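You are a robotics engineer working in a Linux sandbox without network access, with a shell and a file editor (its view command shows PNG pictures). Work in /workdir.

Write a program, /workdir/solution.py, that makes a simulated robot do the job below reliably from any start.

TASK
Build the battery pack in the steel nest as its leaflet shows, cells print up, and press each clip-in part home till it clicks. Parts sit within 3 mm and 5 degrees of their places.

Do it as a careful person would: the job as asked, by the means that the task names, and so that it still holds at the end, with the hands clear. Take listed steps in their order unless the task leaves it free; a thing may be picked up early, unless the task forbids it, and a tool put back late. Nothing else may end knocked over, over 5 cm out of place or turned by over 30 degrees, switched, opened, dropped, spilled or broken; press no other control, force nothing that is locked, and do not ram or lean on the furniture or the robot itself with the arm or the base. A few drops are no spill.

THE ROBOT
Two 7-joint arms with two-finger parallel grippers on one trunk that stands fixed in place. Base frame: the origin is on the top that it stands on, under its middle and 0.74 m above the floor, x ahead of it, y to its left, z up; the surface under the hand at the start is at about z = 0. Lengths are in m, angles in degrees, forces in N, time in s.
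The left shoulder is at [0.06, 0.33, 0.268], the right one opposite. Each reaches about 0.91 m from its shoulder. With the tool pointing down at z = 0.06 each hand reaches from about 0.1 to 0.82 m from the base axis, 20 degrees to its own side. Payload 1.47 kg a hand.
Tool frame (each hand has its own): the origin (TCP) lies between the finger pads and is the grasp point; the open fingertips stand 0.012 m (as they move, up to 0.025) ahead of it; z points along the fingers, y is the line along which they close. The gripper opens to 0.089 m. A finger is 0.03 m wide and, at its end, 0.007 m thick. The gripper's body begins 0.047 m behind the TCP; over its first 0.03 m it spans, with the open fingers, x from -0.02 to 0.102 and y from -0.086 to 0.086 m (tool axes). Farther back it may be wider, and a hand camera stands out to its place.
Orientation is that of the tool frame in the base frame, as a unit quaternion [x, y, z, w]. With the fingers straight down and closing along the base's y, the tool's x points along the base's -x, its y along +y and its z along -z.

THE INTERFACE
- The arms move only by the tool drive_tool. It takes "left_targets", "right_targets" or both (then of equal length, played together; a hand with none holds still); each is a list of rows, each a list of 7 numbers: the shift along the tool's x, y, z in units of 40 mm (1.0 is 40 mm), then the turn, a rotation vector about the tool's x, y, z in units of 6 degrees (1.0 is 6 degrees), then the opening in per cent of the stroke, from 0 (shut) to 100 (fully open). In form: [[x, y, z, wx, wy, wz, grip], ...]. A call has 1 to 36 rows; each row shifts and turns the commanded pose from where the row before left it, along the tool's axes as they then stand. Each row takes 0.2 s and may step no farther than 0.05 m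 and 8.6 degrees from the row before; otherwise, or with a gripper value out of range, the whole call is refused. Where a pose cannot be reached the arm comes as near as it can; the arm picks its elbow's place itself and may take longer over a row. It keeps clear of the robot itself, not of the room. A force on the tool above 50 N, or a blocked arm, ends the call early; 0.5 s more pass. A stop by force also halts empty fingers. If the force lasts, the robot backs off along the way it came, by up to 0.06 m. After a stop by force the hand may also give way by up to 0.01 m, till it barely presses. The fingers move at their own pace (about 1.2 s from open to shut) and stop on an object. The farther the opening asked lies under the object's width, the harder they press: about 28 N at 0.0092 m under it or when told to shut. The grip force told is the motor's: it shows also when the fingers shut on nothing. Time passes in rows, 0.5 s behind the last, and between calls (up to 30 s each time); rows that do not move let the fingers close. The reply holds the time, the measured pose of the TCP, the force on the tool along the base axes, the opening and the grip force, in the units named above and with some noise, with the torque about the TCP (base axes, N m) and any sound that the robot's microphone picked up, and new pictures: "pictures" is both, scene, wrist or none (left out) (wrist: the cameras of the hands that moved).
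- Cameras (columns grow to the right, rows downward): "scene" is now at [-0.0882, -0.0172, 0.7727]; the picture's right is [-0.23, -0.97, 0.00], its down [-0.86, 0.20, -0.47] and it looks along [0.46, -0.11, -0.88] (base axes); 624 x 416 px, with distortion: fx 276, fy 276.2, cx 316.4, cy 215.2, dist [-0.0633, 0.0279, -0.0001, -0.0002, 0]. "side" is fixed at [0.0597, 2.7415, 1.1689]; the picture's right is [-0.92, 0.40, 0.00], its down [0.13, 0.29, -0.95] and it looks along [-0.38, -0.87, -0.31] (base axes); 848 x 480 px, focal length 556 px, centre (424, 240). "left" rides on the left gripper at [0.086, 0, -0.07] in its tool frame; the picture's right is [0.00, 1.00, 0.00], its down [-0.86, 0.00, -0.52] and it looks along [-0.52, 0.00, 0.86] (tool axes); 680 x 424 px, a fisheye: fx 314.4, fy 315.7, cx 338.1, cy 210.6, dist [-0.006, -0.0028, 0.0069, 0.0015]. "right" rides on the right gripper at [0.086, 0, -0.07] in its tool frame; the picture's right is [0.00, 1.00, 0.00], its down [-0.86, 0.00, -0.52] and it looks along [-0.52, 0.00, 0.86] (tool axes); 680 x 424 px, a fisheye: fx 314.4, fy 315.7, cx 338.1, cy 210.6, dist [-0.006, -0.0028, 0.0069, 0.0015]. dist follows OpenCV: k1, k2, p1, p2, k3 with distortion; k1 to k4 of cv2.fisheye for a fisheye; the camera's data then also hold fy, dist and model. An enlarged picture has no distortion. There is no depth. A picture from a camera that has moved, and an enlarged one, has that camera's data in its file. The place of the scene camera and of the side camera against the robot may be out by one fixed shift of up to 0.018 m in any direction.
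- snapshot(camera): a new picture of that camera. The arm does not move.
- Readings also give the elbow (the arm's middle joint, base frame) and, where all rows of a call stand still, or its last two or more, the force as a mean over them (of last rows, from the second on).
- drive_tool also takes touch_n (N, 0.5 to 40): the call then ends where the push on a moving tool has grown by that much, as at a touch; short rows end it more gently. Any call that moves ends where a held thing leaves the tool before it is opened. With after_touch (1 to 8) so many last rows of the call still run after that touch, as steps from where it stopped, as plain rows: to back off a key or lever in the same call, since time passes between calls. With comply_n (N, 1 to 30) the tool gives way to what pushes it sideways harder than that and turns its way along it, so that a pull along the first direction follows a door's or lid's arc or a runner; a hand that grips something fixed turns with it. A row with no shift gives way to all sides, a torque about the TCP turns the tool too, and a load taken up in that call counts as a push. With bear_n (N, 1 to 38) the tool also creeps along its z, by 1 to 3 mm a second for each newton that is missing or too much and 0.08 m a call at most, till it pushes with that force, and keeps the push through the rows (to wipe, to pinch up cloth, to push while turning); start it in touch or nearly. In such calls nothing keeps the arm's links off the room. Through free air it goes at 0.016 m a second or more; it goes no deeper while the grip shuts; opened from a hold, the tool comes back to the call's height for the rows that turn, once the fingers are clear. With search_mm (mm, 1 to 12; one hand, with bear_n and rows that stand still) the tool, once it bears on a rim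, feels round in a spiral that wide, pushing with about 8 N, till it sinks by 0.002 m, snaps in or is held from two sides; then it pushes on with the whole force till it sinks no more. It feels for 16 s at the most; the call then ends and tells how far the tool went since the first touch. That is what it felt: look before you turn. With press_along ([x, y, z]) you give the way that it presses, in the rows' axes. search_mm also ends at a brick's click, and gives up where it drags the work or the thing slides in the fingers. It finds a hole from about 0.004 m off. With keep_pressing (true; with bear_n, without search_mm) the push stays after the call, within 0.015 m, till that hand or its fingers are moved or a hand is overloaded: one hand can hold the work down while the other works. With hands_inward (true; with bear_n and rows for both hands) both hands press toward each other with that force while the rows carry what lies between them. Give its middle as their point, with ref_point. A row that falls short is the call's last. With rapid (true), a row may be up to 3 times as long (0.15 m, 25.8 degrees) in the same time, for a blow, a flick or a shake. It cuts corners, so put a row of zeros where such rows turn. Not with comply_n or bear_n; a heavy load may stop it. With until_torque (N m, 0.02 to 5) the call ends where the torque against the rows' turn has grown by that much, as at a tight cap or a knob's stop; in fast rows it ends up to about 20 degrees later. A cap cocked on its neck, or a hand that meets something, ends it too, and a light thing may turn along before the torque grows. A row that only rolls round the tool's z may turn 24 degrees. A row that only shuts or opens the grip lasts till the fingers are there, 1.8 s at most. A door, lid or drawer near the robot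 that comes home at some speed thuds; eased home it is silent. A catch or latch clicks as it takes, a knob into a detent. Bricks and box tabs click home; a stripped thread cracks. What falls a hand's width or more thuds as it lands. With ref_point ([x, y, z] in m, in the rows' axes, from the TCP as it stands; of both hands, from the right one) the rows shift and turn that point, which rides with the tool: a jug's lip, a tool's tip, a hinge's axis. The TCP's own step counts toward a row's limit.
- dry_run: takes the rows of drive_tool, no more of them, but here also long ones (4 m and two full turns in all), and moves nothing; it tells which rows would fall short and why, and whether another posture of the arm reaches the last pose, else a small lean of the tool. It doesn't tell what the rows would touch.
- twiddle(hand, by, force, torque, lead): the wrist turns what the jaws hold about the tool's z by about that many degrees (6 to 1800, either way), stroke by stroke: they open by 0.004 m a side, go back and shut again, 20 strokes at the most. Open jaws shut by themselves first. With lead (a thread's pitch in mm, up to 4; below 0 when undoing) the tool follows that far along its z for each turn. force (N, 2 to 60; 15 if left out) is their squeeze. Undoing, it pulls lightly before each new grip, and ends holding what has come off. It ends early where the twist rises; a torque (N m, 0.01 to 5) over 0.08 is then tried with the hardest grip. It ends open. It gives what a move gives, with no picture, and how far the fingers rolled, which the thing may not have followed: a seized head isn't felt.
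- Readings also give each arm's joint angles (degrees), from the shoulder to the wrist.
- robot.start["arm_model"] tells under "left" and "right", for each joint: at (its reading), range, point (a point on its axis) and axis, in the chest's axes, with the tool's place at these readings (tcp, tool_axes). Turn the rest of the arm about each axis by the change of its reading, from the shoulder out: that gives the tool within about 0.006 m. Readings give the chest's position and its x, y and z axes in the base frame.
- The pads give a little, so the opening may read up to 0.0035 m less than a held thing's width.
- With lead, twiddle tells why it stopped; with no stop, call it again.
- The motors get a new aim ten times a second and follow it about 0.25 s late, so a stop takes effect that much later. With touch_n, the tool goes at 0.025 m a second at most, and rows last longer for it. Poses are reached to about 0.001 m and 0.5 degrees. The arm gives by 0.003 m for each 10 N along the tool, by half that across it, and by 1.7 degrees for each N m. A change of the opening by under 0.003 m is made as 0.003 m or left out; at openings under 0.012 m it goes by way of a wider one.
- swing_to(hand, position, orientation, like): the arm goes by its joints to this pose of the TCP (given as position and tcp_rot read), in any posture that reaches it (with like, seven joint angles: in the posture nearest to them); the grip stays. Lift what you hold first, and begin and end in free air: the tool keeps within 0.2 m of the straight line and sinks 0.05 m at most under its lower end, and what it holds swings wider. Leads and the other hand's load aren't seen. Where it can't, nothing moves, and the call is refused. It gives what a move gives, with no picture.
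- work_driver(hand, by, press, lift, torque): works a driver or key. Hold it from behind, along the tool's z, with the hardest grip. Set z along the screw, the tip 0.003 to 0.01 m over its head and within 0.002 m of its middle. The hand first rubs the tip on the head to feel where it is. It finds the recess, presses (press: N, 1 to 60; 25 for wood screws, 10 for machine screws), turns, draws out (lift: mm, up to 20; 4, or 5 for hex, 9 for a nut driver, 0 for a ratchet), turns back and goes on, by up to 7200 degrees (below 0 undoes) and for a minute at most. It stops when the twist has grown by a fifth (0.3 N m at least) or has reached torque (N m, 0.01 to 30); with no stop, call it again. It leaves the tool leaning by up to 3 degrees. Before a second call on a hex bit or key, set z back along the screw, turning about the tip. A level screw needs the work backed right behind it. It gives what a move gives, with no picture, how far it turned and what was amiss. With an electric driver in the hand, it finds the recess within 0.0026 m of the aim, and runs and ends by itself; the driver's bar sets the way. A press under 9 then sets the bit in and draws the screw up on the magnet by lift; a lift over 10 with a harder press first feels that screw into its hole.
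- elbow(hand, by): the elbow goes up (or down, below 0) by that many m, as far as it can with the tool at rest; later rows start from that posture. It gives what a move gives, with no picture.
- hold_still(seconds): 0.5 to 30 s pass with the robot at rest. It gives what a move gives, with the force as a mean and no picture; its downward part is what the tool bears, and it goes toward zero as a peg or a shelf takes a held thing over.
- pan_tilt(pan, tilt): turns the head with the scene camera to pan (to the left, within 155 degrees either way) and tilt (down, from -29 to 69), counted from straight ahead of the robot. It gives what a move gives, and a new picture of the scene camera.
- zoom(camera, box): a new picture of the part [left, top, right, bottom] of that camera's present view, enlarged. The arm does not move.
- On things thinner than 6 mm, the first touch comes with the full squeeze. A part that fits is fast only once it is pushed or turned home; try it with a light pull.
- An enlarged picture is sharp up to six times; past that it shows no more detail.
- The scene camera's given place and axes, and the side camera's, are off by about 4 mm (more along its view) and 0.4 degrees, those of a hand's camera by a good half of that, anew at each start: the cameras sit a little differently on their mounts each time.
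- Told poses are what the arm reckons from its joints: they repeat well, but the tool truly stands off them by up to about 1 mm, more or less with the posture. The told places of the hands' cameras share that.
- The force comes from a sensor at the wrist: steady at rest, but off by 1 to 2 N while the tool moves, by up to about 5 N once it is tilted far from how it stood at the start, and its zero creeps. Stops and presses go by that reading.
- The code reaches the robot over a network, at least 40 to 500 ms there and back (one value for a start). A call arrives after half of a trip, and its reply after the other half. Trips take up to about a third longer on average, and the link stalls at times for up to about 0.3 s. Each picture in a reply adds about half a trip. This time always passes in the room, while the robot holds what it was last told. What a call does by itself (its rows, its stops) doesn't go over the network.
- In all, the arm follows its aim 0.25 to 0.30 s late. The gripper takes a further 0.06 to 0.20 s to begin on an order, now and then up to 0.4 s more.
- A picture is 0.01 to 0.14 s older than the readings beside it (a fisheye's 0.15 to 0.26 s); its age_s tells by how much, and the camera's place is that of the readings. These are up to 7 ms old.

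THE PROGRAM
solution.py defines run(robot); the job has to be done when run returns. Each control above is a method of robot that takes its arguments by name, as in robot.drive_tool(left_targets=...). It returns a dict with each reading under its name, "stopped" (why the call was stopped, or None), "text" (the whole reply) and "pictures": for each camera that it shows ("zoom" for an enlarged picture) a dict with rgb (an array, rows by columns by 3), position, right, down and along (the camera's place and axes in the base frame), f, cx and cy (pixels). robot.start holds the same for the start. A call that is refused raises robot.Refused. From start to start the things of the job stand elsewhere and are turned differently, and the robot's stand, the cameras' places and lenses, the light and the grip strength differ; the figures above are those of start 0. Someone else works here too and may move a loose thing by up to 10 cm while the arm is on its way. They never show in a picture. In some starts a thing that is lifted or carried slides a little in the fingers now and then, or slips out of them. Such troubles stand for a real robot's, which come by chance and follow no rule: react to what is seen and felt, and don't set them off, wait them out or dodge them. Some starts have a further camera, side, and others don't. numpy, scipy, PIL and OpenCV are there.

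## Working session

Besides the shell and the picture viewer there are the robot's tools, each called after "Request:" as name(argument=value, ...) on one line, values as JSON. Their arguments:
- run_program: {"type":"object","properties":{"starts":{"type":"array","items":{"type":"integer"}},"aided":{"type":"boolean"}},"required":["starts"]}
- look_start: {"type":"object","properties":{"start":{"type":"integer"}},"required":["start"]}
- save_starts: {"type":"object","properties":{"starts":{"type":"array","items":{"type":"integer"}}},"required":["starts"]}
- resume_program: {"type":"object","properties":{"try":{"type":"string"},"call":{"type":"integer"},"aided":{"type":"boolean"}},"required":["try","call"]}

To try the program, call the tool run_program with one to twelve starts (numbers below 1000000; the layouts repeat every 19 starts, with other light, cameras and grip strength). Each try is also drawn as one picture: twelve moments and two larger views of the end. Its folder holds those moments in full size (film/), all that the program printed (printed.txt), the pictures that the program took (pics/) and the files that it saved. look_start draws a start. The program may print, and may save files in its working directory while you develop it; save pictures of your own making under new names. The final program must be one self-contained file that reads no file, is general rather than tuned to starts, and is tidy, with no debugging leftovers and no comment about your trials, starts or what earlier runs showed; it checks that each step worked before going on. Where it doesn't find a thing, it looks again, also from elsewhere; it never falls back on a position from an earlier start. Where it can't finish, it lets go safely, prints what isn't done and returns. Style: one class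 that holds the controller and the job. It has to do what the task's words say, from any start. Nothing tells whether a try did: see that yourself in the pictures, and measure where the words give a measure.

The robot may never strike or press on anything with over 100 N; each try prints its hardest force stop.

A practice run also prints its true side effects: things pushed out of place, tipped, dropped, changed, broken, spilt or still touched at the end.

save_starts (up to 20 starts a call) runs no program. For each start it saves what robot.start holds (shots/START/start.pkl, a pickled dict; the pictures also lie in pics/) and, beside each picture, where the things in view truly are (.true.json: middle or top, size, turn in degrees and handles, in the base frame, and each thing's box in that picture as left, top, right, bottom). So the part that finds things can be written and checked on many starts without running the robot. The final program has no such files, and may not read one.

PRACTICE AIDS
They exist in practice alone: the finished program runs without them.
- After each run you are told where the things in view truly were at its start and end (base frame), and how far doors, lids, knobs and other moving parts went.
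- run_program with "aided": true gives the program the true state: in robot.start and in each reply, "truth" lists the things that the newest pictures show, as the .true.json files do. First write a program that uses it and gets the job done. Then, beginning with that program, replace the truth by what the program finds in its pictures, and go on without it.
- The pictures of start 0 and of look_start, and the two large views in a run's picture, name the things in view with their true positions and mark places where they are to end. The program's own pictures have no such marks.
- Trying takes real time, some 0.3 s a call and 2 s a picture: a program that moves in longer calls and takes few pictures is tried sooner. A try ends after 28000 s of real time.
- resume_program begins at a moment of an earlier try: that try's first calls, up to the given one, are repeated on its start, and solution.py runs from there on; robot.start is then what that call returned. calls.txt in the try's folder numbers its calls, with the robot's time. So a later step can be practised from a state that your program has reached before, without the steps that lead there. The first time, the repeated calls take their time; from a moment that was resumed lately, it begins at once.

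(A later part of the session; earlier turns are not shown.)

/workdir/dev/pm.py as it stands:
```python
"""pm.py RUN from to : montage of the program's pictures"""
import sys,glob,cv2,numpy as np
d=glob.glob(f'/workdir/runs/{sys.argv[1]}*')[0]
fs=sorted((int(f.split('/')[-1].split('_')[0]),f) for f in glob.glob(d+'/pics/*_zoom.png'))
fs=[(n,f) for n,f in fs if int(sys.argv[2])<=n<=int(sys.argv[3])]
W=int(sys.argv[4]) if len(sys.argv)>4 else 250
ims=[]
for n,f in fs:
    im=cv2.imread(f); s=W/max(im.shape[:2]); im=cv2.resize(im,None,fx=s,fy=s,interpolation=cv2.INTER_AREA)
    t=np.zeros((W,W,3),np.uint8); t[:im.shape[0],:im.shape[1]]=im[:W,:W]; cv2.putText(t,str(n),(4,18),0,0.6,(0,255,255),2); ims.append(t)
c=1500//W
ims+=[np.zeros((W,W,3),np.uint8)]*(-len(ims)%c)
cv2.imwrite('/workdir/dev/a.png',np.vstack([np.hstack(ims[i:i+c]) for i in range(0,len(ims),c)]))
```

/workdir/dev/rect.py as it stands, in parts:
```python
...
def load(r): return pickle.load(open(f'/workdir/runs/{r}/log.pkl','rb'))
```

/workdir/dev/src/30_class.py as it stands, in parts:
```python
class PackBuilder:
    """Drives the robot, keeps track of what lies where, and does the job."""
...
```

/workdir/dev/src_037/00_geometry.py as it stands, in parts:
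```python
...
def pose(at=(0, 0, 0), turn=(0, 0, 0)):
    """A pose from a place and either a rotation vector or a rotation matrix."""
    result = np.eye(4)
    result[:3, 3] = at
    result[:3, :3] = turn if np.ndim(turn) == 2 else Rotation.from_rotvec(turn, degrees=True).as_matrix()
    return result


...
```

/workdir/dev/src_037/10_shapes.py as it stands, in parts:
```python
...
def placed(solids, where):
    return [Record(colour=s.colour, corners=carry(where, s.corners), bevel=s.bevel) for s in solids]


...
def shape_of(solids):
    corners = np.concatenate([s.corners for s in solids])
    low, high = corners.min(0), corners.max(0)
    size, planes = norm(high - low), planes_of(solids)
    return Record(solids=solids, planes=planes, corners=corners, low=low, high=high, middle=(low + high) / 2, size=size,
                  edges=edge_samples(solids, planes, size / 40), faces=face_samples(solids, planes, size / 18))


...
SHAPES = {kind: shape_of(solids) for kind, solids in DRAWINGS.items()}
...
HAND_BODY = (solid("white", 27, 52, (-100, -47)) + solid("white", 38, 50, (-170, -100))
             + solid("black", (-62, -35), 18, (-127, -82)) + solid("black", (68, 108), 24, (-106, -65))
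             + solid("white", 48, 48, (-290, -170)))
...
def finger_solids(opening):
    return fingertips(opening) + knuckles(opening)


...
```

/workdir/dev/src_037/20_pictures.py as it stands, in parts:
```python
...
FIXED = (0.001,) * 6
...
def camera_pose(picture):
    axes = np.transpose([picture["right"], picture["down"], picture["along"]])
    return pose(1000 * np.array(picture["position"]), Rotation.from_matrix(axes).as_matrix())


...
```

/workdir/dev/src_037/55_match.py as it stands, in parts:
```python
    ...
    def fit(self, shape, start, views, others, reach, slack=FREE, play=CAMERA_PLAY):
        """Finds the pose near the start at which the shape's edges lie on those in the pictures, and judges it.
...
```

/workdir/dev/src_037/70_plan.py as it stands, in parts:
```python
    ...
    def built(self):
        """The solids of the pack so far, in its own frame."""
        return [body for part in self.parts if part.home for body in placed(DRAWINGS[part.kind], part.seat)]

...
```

View /workdir/dev/a.png

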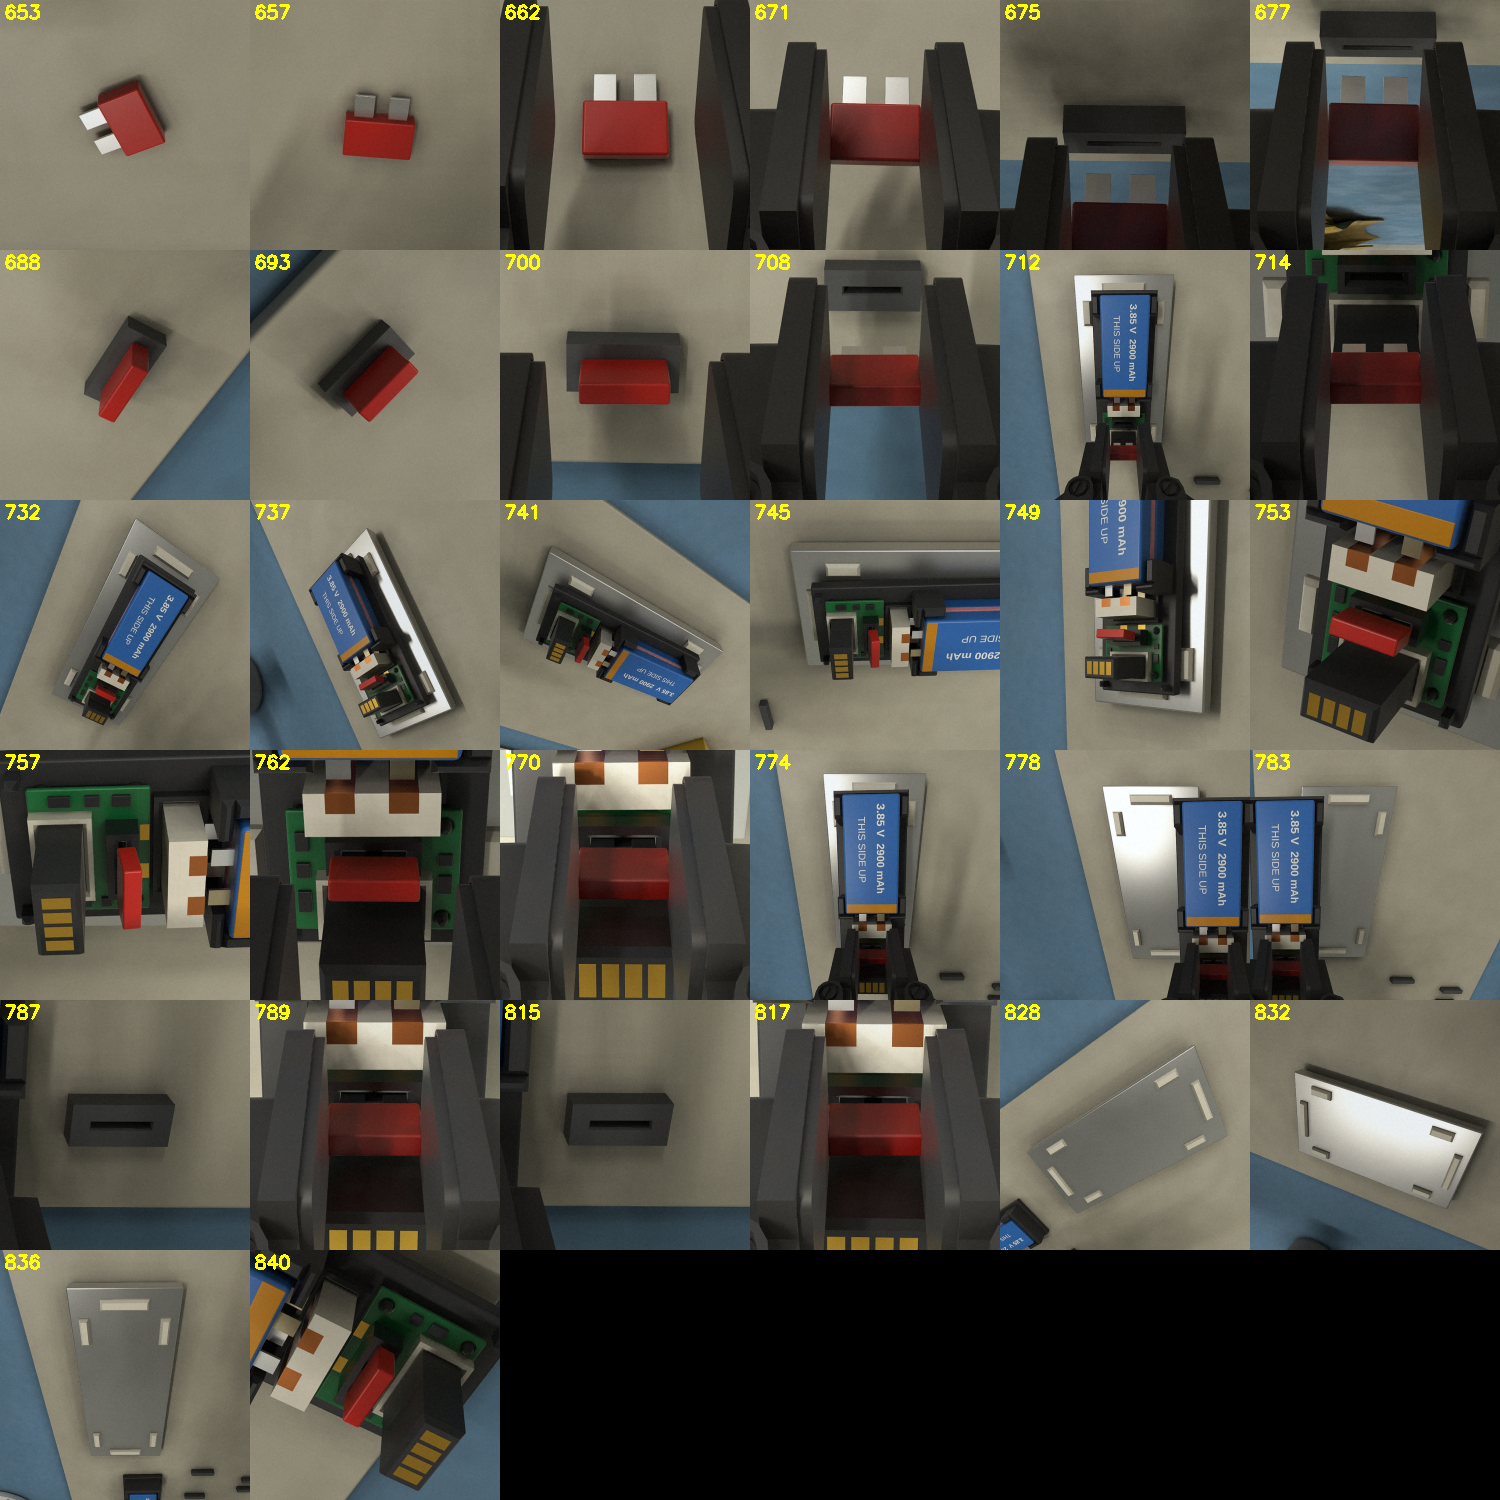

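```bash
cd /workdir/dev; cat rp.py; cat src/55_match.py; grep -n "STEPS" -A14 src/10_shapes.py | head -40; grep -n "def alike" -B1 -A14 src/1*; grep -n "^FIXED\|^LEVEL\|^MOUNT_PLAY\|^CHASSIS_IN" src/*
```

```text
from p1 import *
import glob
np.set_printoptions(precision=1)
def openrun(run,k):
    run=glob.glob(f'/workdir/runs/{run}*')[0]
    b=PackBuilder(Record(start=pickle.load(open(f'{run}/start.pkl','rb'))))
    state,_=pickle.load(open(f'{run}/state{k}.pkl','rb'));vars(b).update(state);b.board=b.nest if b.board is None else b.board
    V=dict(pickle.load(open(f,'rb')) for f in sorted(glob.glob(f'{run}/v*.pkl')))
    return b,V,pickle.load(open(f'{run}/truth.pkl','rb'))
def rv(T): return f"{T[:3,3]}r{Rotation.from_matrix(T[:3,:3]).as_rotvec(degrees=True)}"
    # --------------------------------------------------------- matching drawings to pictures

    def screens(self, view, others):
        """The planes of all that can hide something in this picture: the hand and the other solids."""
        return planes_of(placed(view.screens, view.tool) + others)

    def in_sight(self, shape, where, view, screens, points):
        """Which of these points of a shape at this pose the picture shows."""
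        eye, world = view.camera[:3, 3], carry(where, points)
        shown = in_picture(view, pixels(view, carry(inv(view.camera), world)))
        shown[shown] = ~hidden(shape.planes, points[shown], carry(inv(where), eye[None])[0])
        shown[shown] = ~hidden(screens, world[shown] + 1.5 * unit(eye - world[shown]), eye)
        return shown

    def trace(self, shape, where, view, screens, step):
        """Compares the shape's edges with a picture, in steps of about the given length.

        Gives the steps in colour that lie across each edge point, how the point moves with the
        shape's and with the camera's pose, and what weight it deserves.
        """
        into_camera = inv(view.camera) @ where
        points, facing, silhouette = outline_seen(shape.edges, inv(into_camera)[:3, 3])
        use = np.flatnonzero(facing & self.in_sight(shape, where, view, screens, shape.edges.points))
        if len(use) < 8:
            return None
        seen = carry(into_camera, points[use])
        at = pixels(view, seen)
        along = pixels(view, seen + 0.1 * shape.edges.along[use] @ into_camera[:3, :3].T) - at
        normals = unit(along[:, ::-1] * [1, -1])
        pixel_step = max(0.7, step * view.f / np.median(seen[:, 2]))
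        offsets, strengths = edges_across(view, at, normals, pixel_step)
        slope = np.c_[normals, -np.sum(normals * seen[:, :2], axis=1) / seen[:, 2]] * view.f / seen[:, 2:] / pixel_step
        own = slope @ into_camera[:3, :3]
        length = np.clip(norm(along, axis=1) * seen[:, 2] / view.f / 0.1, 0, 1)
        return Record(offsets=offsets, strengths=strengths, at=at, weight=np.where(silhouette[use], 1, 0.6) * length,
                      by_pose=np.c_[own, np.radians(np.cross(points[use] - shape.middle, own))],
                      by_camera=-np.c_[slope, np.radians(np.cross(seen, slope))])

    def fit(self, shape, start, views, others, reach, slack=FREE, play=CAMERA_PLAY):
        """Finds the pose near the start at which the shape's edges lie on those in the pictures, and judges it.

        reach is how far the edges may be off; slack is how far the pose may be, and play how far
        each camera's (three shifts, three turns).
        """
        where, centre, views = start, pose(shape.middle), [Record(**vars(view)) for view in views]
        screens = [self.screens(view, others) for view in views]
        firmness = np.r_[slack, np.tile(play, len(views))] ** -2.0
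        moved = np.zeros(len(firmness))
        finest = max(0.1, shape.size / 900)
        steps = np.geomspace(max(reach / 3, finest), finest, int(np.log2(max(reach / 3 / finest, 1))) + 2)
        for step in np.r_[steps[0], steps]:
            traces = [(self.trace(shape, where, view, planes, step), own)
                      for view, planes, own in zip(views, screens, np.eye(len(views)))]
            traces = [(t, own) for t, own in traces if t]
            if not traces:
                break
            slopes = np.vstack([np.c_[t.by_pose, np.kron(own, t.by_camera)] for t, own in traces])
            offsets, strengths, weight = (np.concatenate([getattr(t, key) for t, _ in traces])
                                          for key in ("offsets", "strengths", "weight"))
            change = np.zeros(len(firmness))
            for width in np.geomspace(3, 1, 7):
                share = strengths * np.exp(-0.5 * ((offsets - (slopes @ change)[:, None]) / width) ** 2)
                total = share.sum(1)
                trust = 0.15 * weight * total / (total + 0.2) / width ** 2
                aimed = np.sum(share * offsets, axis=1) / (total + 1e-9)
                change = np.linalg.solve(slopes.T @ (trust[:, None] * slopes) + np.diag(firmness),
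                                         slopes.T @ (trust * aimed) - firmness * moved)
            moved += change
            where = where @ centre @ pose(change[:3], change[3:6]) @ inv(centre)
            for view, nudge in zip(views, change[6:].reshape(-1, 6)):
                view.camera = view.camera @ pose(nudge[:3], nudge[3:])
        match = self.judge(shape, where, views, screens)
        match.strain = firmness @ moved ** 2
        return match

    def judge(self, shape, where, views, screens):
        """How well the pictures bear out the shape at this pose."""
        support, weight = [np.zeros(0)], [np.zeros(0)]
        agreement, area, colours = [np.zeros(0)], [np.zeros(0)], [np.zeros(0, str)]
        faces = shape.faces
        for view, planes in zip(views, screens):
            trace = self.trace(shape, where, view, planes, shape.size / 300)
            if trace:
                support.append(np.max(trace.strengths * np.exp(-0.5 * (trace.offsets / 1.3) ** 2), axis=1))
                weight.append(trace.weight)
            into_camera = inv(view.camera) @ where
            facing = np.sum(unit(inv(into_camera)[:3, 3] - faces.points) * faces.normals, axis=1)
            use = np.flatnonzero((facing > 0.2) & self.in_sight(shape, where, view, planes, faces.points))
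            if len(use):
                tones = tones_at(view, pixels(view, carry(into_camera, faces.points[use]))[None], 1.5)[0]
                tones /= self.white(view.hand)
                agreement.append(sum(likeness(tones, c) * (faces.colours[use] == c) for c in set(faces.colours[use])))
                area.append(faces.areas[use] * facing[use])
                colours.append(faces.colours[use])
        support, weight, agreement, area, colours = map(np.concatenate, (support, weight, agreement, area, colours))
        by_colour = {c: (area[colours == c].sum(), np.average(agreement[colours == c], weights=area[colours == c]))
                     for c in set(colours)}
        return Record(pose=where, views=views, evidence=(support - 0.3) @ weight / (120 * max(1, len(views))),
                      edges=support @ weight / (weight.sum() + 1), colour=agreement @ area / (area.sum() + 1),
                      by_colour=by_colour)

    def flattened(self, view, centre, half, cell):
        """The picture as it falls on the level plane through the centre, and which cells of that it covers."""
        steps = cell * np.arange(-half, half + 1)
        seen = carry(inv(view.camera), centre + np.dstack([*np.meshgrid(steps, steps), np.zeros((len(steps),) * 2)]))
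        at = pixels(view, seen)
        blur = 0.45 * cell * view.f / max(seen[half, half, 2], 50)
        return tones_at(view, at, blur), in_picture(view, at) & (seen[..., 2] > 1)

    def search(self, shape, views, centre, span, turns, ground, cell):
        """Tries the shape in all the turns, resting on the ground, within the span of the centre.

        Gives the best score and pose for each turn and level of the ground, the best first.
        """
        reach, rim = int(np.ceil(span / cell)), int((0.75 * shape.size + 15) / cell)
        around = ground(centre + (span + shape.size / 3) * lattice(*[np.linspace(-1, 1, 21)] * 2, [0]))
        levels, counts = np.unique(4 * np.round(around / 4), return_counts=True)
        floors = [levels[k] for k in np.argsort(-counts) if counts[k] > 4 and levels[k] < 70][:3] or [0]
        rests = np.array([-carry(turns, shape.corners)[..., 2].min(1) + floor for floor in floors]).ravel()
        tries = shifted(np.tile(turns, (len(floors), 1, 1)), centre * [1, 1, 0] + rests[:, None] * Z)
        middle = np.array([*centre[:2], np.median(rests)])
        sketch = sketch_of(shape)
        taken = ground(middle[:2] + np.dstack(np.meshgrid(*[cell * np.arange(-reach, reach + 1)] * 2)))
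        scores = np.repeat([np.float32(-0.15) * (taken > floor + 3) for floor in floors], len(turns), axis=0)
        for view in views:
            image, covered = self.flattened(view, middle, reach + rim, cell)
            maps = edge_maps(image) + [likeness(image / self.white(view.hand), colour) for colour in sketch.colours]
            windows = sliding_window_view(np.where(covered, maps, 0.15).astype(np.float32), scores.shape[1:], (1, 2))
            for first in range(0, len(tries), 400):
                layers, cast, weights = cast_sketch(sketch, tries[first:first + 400], view.camera[:3, 3], middle[2])
                at = np.clip(np.round((cast - middle[:2]) / cell).astype(int) + rim, 0, 2 * rim)
                for k, weight in enumerate(np.float32(weights / len(views))):
                    use = np.flatnonzero(weight)
                    shown = windows[layers[k, use], at[k, use, 1], at[k, use, 0]].reshape(len(use), scores[0].size)
                    scores[first + k] += (weight[use] @ shown).reshape(scores[0].shape)
        row, column = np.unravel_index(scores.reshape(len(tries), -1).argmax(1), scores.shape[1:])
        best, poses = scores.max((1, 2)), shifted(tries, cell * np.c_[column - reach, row - reach, 0 * row])
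        return np.sort(best)[::-1], poses[np.argsort(-best)]

213:STEPS = [("chassis", (0, 0, 0), False), ("protection board", (48, 0, 11.2), True), ("cell", (-28, 0, 7.8), False),
214-         ("spacer pad", (-28, 0, 17.8), False), ("cell", (-28, 0, 21.8), False), ("tab bridge", (22.35, 0, 7.8), True),
215-         ("terminal block", (56, 0, 12.6), True), ("fuse", (39, 0, 14.6), True), ("cover", (0, 0, 7.8), True),
216-         ("terminal cap", (56, 0, 39), True)]
217-CHASSIS_IN_NEST = pose((0, 0, 15))
218-FUSE_IN_HOLDER = pose((250, 25, 0))
219-FUSE_HOLDER = shape_of(placed(DRAWINGS["fuse holder"], inv(FUSE_IN_HOLDER)))
220-
221-
222-def alike(kind, where):
223-    """The poses in which a part of this kind lies as it does in the given one."""
224-    return twins(SHAPES[kind], where, SYMMETRIES.get(kind, ()))
225-
226-
227-# -------------------------------------------------------------------- the hand and the robot
src/10_shapes.py-221-
src/10_shapes.py:222:def alike(kind, where):
src/10_shapes.py-223-    """The poses in which a part of this kind lies as it does in the given one."""
src/10_shapes.py-224-    return twins(SHAPES[kind], where, SYMMETRIES.get(kind, ()))
src/10_shapes.py-225-
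src/10_shapes.py-226-
src/10_shapes.py-227-# -------------------------------------------------------------------- the hand and the robot
src/10_shapes.py-228-# The hand is drawn in its tool frame.
src/10_shapes.py-229-
src/10_shapes.py-230-PAD_HALF_WIDTH = 14.7
src/10_shapes.py-231-PAD_LENGTH = 38.8
src/10_shapes.py-232-FULL_OPENING = 88.9
src/10_shapes.py-233-HAND_BODY = (solid("white", 27, 52, (-100, -47)) + solid("white", 38, 50, (-170, -100))
src/10_shapes.py-234-             + solid("black", (-62, -35), 18, (-127, -82)) + solid("black", (68, 108), 24, (-106, -65))
src/10_shapes.py-235-             + solid("white", 48, 48, (-290, -170)))
src/10_shapes.py-236-
src/10_shapes.py:217:CHASSIS_IN_NEST = pose((0, 0, 15))
src/20_pictures.py:5:LEVEL = (20, 20, 2, 0.03, 0.03, 20)
src/20_pictures.py:6:FIXED = (0.001,) * 6
src/20_pictures.py:8:MOUNT_PLAY = (2.5, 2.5, 3, 0.3, 0.3, 0.3)
```

```bash
cd /workdir/dev; python pm.py 041_start133 732 762 500
```

```text
(no output)
```

View /workdir/dev/a.png

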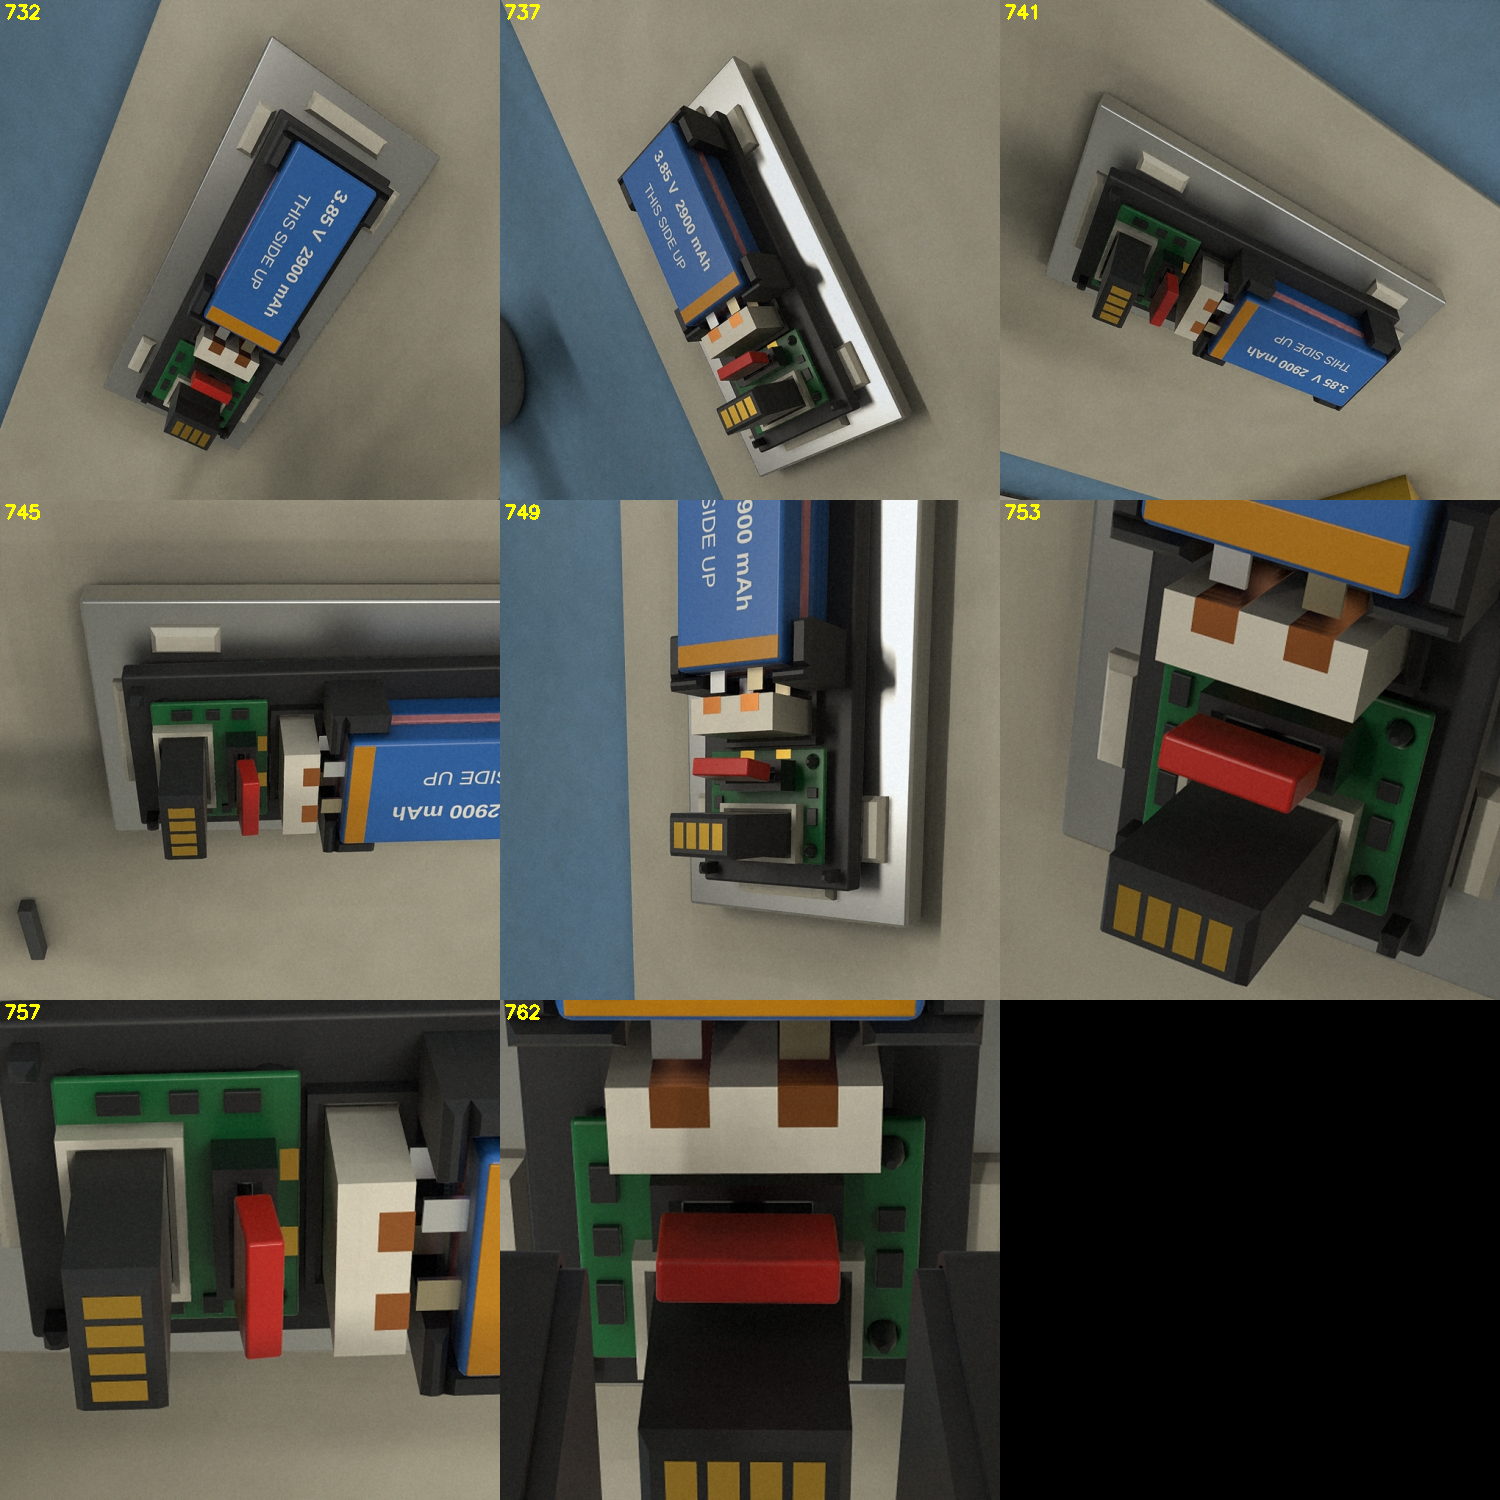

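```bash
cd /workdir/dev; cat p1.py | head -20; cat > u1.py <<'E'
import sys,json,glob,pickle,cv2,numpy as np
exec(''.join(open(f).read() for f in sorted(glob.glob('/workdir/dev/src/*.py'))))
np.set_printoptions(precision=1,suppress=True,linewidth=200)
def rv(T): return f"{T[:3,3]}r{Rotation.from_matrix(T[:3,:3]).as_rotvec(degrees=True)}"
def builder():
    return PackBuilder(Record(start=pickle.load(open('/workdir/runs/037_start120/start.pkl','rb'))))
def load_view(b,run,n):
    d=glob.glob(f'/workdir/runs/{run}*')[0]
    j=json.load(open(f'{d}/pics/{n:03d}_zoom.json')); rgb=cv2.imread(f'{d}/pics/{n:03d}_zoom.png')[...,::-1].copy()
    cam=camera_pose(j)
    return Record(hand='right',tool=cam@inv(b.mount['right']),camera=cam,rgb=rgb,cache={},f=j['f'],centre=np.array([j['cx'],j['cy']])-.5,screens=[])
if __name__=='__main__':
    b=builder(); V={n:load_view(b,'041_start133',n) for n in (712,732,737,741,745,749,753,757)}
    b.board=b.nest=pose((270,-80,8),-90*Z)
    for p in b.parts[:7]: p.home=True; p.pose=b.pack()@p.seat
    pack=shape_of(b.built())
    for ns in ((732,737,741),(745,749)):
        m=b.fit(SHAPES['nest'],b.nest,[V[n] for n in ns],placed(b.built(),b.pack()),6,FIXED,(4,4,4,.4,.4,.4))
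        print(ns,'nest',round(m.edges,2))
        k=b.fit(pack,b.pack(),m.views,[],8,(5,5,5,4,4,4),FIXED); print(' pack',round(k.edges,2),rv(inv(b.pack())@k.pose))
        f=b.fit(SHAPES['fuse'],k.pose@b.parts[7].seat@pose(4*Z),m.views,placed(b.built(),k.pose),3,(2,2,3,4,4,4),FIXED)
        print(' fuse',round(f.edges,2),'in pack',rv(inv(k.pose@b.parts[7].seat)@f.pose),'vs nest',rv(inv(b.pack()@b.parts[7].seat)@f.pose))
E
python u1.py; grep -n '"nest"' -A8 src/10_shapes.py | head -30;  grep -n '"chassis"' -A10 src/10_shapes.py | head -24
```

```text
from data import *
import time
exec(source())
np.set_printoptions(suppress=True,linewidth=200,precision=2)
START=pickle.load(open('/workdir/shots/0/start.pkl','rb'))
def builder(): return PackBuilder(Record(start=START))
CAL=pickle.load(open('/workdir/dev/cal2.pkl','rb'))
def setup(run):
    d=load(run);b=builder();V=d['views']
    for v in V: v.camera=v.told@CAL[run]['cal'];v.screens=finger_solids(v.opening)+HAND_BODY[:1];v.distance=norm(v.camera[:3,3]-v.target)
    b.nest=b.fit(SHAPES['nest'],d['nest'],V[9:13],[],5,LEVEL).pose
    b.whites['right']=[pickle.load(open('/workdir/dev/white.pkl','rb'))[run[-2:]]]
    return b,V,d
def overlay(b,shape,T,v,others=[],size=300,gam=0.8):
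    tr=b.trace(shape,T,v,b.in_sight(shape,T,v,b.screens(v,others),shape.edges.points),shape.size/300)
    im=(255*(v.rgb/255.)**gam).astype(np.uint8)
    if tr is None: return cv2.resize(im,(size,size))
    c=(tr.at.min(0)+tr.at.max(0))/2;h=(tr.at.max(0)-tr.at.min(0)).max()/2*1.15;sc=size/2/h
    im=cv2.warpAffine(im,np.array([[sc,0,size/2-sc*c[0]],[0,sc,size/2-sc*c[1]]]),(size,size),flags=cv2.INTER_AREA)
    sup=np.max(tr.strengths*np.exp(-0.5*(tr.offsets/1.3)**2),1)
(732, 737, 741) nest 0.8
47:    "nest": solid("steel", 88, 41.8, (3, 15), bevel=0.6)
48-    + paired(post("white", (73.7, 81.2), 18, (15, 17.5, 20.3), 1.45), 0)
49-    + paired(paired(post("white", (48.2, 68.2), (27.55, 35.1), (15, 17.5, 20.3), 1.45), 0)),
50-    "kit board": solid("beige", 280, (-85, 215), (-KIT_BOARD_THICKNESS, 0)),
51-    "fuse holder": socket("grey", (250, 25), (6, 12.7), (0.9, 7.6), (0, 5.5, 6.1), 0.35),
52-    "other holders": socket("grey", (250, 96.5), (10, 15), (7, 12), (0, 3.5, 5), 1)
53-    + solid("grey", (130, 135), (87, 112), (0, 8)) + solid("grey", (185, 190), (87, 112), (0, 8))
54-    + solid("grey", (145, 175), (163, 191), (0, 8)),
55-    "chassis": solid("black", 73, 26.95, (0, 7.75), bevel=0.6)
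--
193:SHAPES["kit"] = shape_of(DRAWINGS["kit board"] + DRAWINGS["nest"])
194-RESTING = {kind: resting_turns(shape, (12, 24)) for kind, shape in SHAPES.items()}
195-RESTING["kit"] = np.array([pose(turn=yaw * Z) for yaw in range(0, 360, 2)]) @ pose(-SHAPES["kit"].middle)
196-
197-# What is fixed to the kit board. Its frame has its origin under the nest's usual place.
198-BOARD_SOLIDS = DRAWINGS["kit board"] + DRAWINGS["fuse holder"] + DRAWINGS["other holders"]
199-
200-# The colour that tells which way round a part lies, where its outline hardly does.
201-MARKS = {"tab bridge": "copper", "terminal block": "gold", "cell": "amber"}
55:    "chassis": solid("black", 73, 26.95, (0, 7.75), bevel=0.6)
56-    + paired(post("black", (-66.9, -54.1), (18.64, 24.06), (7.75, 27.9, 29.9), 1.17)
57-             + post("black", (-1.95, 10.7), (18.64, 24.06), (7.75, 27.9, 29.9), 1.17)
58-             + post("black", (10.65, 14.1), (12.05, 24.06), (7.75, 27.9, 29.9), 1.0)
59-             + post("black", (66.8, 70.5), (21, 24.06), (7.75, 13.9, 15.8), 1.0))
60-    + post("black", (-69.1, -66.7), 24.06, (7.75, 27.9, 29.9), 1.0)
61-    + socket("black", (22.35, 0), (7.8, 16.8), (5.3, 14.35), (7.75, 9.8, 11.3), 0.94),
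62-    "protection board": solid("green", 16.95, 20.4, (0, 1.35))
63-    + socket("white", (8, 0), (8.8, 13.8), (6.23, 11.24), (1.35, 4.5, 6), 1.03)
64-    + socket("black", (-9, 0), (4.44, 10.85), (1.08, 7.47), (1.35, 8, 10), 1.25),
65-    "cell": solid("blue", 38, 17.95, (0, 10), bevel=1.2) + solid("amber", (31.2, 37.2), 17, (10, 10.1))
--
213:STEPS = [("chassis", (0, 0, 0), False), ("protection board", (48, 0, 11.2), True), ("cell", (-28, 0, 7.8), False),
214-         ("spacer pad", (-28, 0, 17.8), False), ("cell", (-28, 0, 21.8), False), ("tab bridge", (22.35, 0, 7.8), True),
215-         ("terminal block", (56, 0, 12.6), True), ("fuse", (39, 0, 14.6), True), ("cover", (0, 0, 7.8), True),
216-         ("terminal cap", (56, 0, 39), True)]
217-CHASSIS_IN_NEST = pose((0, 0, 15))
218-FUSE_IN_HOLDER = pose((250, 25, 0))
219-FUSE_HOLDER = shape_of(placed(DRAWINGS["fuse holder"], inv(FUSE_IN_HOLDER)))
220-
221-
222-def alike(kind, where):
223-    """The poses in which a part of this kind lies as it does in the given one."""Traceback (most recent call last):
  File "/workdir/dev/u1.py", line 20, in <module>
    k=b.fit(pack,b.pack(),m.views,[],8,(5,5,5,4,4,4),FIXED); print(' pack',round(k.edges,2),rv(inv(b.pack())@k.pose))
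  File "<string>", line 1048, in fit
  File "<string>", line 1007, in screens
  File "<string>", line 164, in planes_of
IndexError: too many indices for array: array is 1-dimensional, but 2 were indexed
```

```bash
cd /workdir/dev; sed -i 's/screens=\[\])/screens=HAND_BODY[:1])/' u1.py; python u1.py
```

```text
(732, 737, 741) nest 0.8
 pack 0.79 [3.4 0.9 3.1]r[ 0.1 -1.8  0.6]
 fuse 0.88 in pack [0.2 0.  3.7]r[-0.7 -7.  -1.2] vs nest [3.1 1.3 8.1]r[-0.5 -8.8 -0.6]
(745, 749) nest 0.78
 pack 0.78 [3.4 0.9 3.1]r[ 0.2 -1.6  0.6]
 fuse 0.86 in pack [0.3 0.2 3.6]r[-0.3 -7.4 -1.3] vs nest [3.2 1.5 7.8]r[-0.1 -9.  -0.6]
```

```bash
cd /workdir/dev; cat > u2.py <<'E'
from u1 import *
b=builder(); b.board=b.nest=pose((270,-80,8),-90*Z)
for p in b.parts[:7]: p.home=True; p.pose=b.pack()@p.seat
pack=shape_of(b.built())
for n in map(int,sys.argv[1:]):
    v=load_view(b,'041_start133',n)
    if n in (712,): v.screens=finger_solids(19)+HAND_BODY[:1]
    m=b.fit(SHAPES['nest'],b.nest,[v],placed(b.built(),b.pack()),6,FIXED,(4,4,4,.4,.4,.4))
    k=b.fit(pack,b.pack(),m.views,[],8,(5,5,5,4,4,4),FIXED); print(n,'nest',round(m.edges,2),' pack',round(k.edges,2),rv(inv(b.pack())@k.pose))
E
ls /workdir/runs/041_start133/pics | grep png | awk -F_ '$1>560 && $1<660 {printf "%s ",$1}'; echo; awk '$1>=640 && $1<=680 {printf "%s:%s:%s ", $1,$2,substr($4,1,4)}' /workdir/runs/041_start133/calls.txt; python u2.py 712 732; python pm.py 041_start133 580 655 300
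```

```text
569 573 575 585 589 593 597 602 617 621 625 629 635 653 657 
640:1330.9:driv 641:1331.5:dry_ 642:1339.7:driv 643:1344.7:driv 644:1346.2:hold 645:1346.8:zoom 646:1348.3:driv 647:1351.6:driv 648:1354.0:driv 649:1355.3:driv 650:1357.2:driv 651:1359.2:driv 652:1360.6:hold 653:1361.0:zoom 654:1361.9:dry_ 655:1365.9:driv 656:1367.4:hold 657:1367.8:zoom 658:1369.5:hold 659:1369.9:zoom 660:1371.5:driv 661:1372.8:driv 662:1380.1:driv 663:1382.2:driv 664:1384.1:driv 665:1386.0:driv 666:1388.0:driv 667:1389.7:driv 668:1391.3:driv 669:1392.8:driv 670:1394.4:driv 671:1396.3:driv 672:1398.2:driv 673:1400.8:driv 674:1401.2:dry_ 675:1403.6:driv 676:1405.0:hold 677:1405.4:zoom 678:1406.5:dry_ 679:1410.1:driv 680:1411.5:hold 712 nest 0.83  pack 0.78 [-1.2  0.2  1.9]r[-0.8 -0.1 -0.3]
732 nest 0.77  pack 0.83 [3.4 1.  3.2]r[ 0.2 -2.1  0.5]
```

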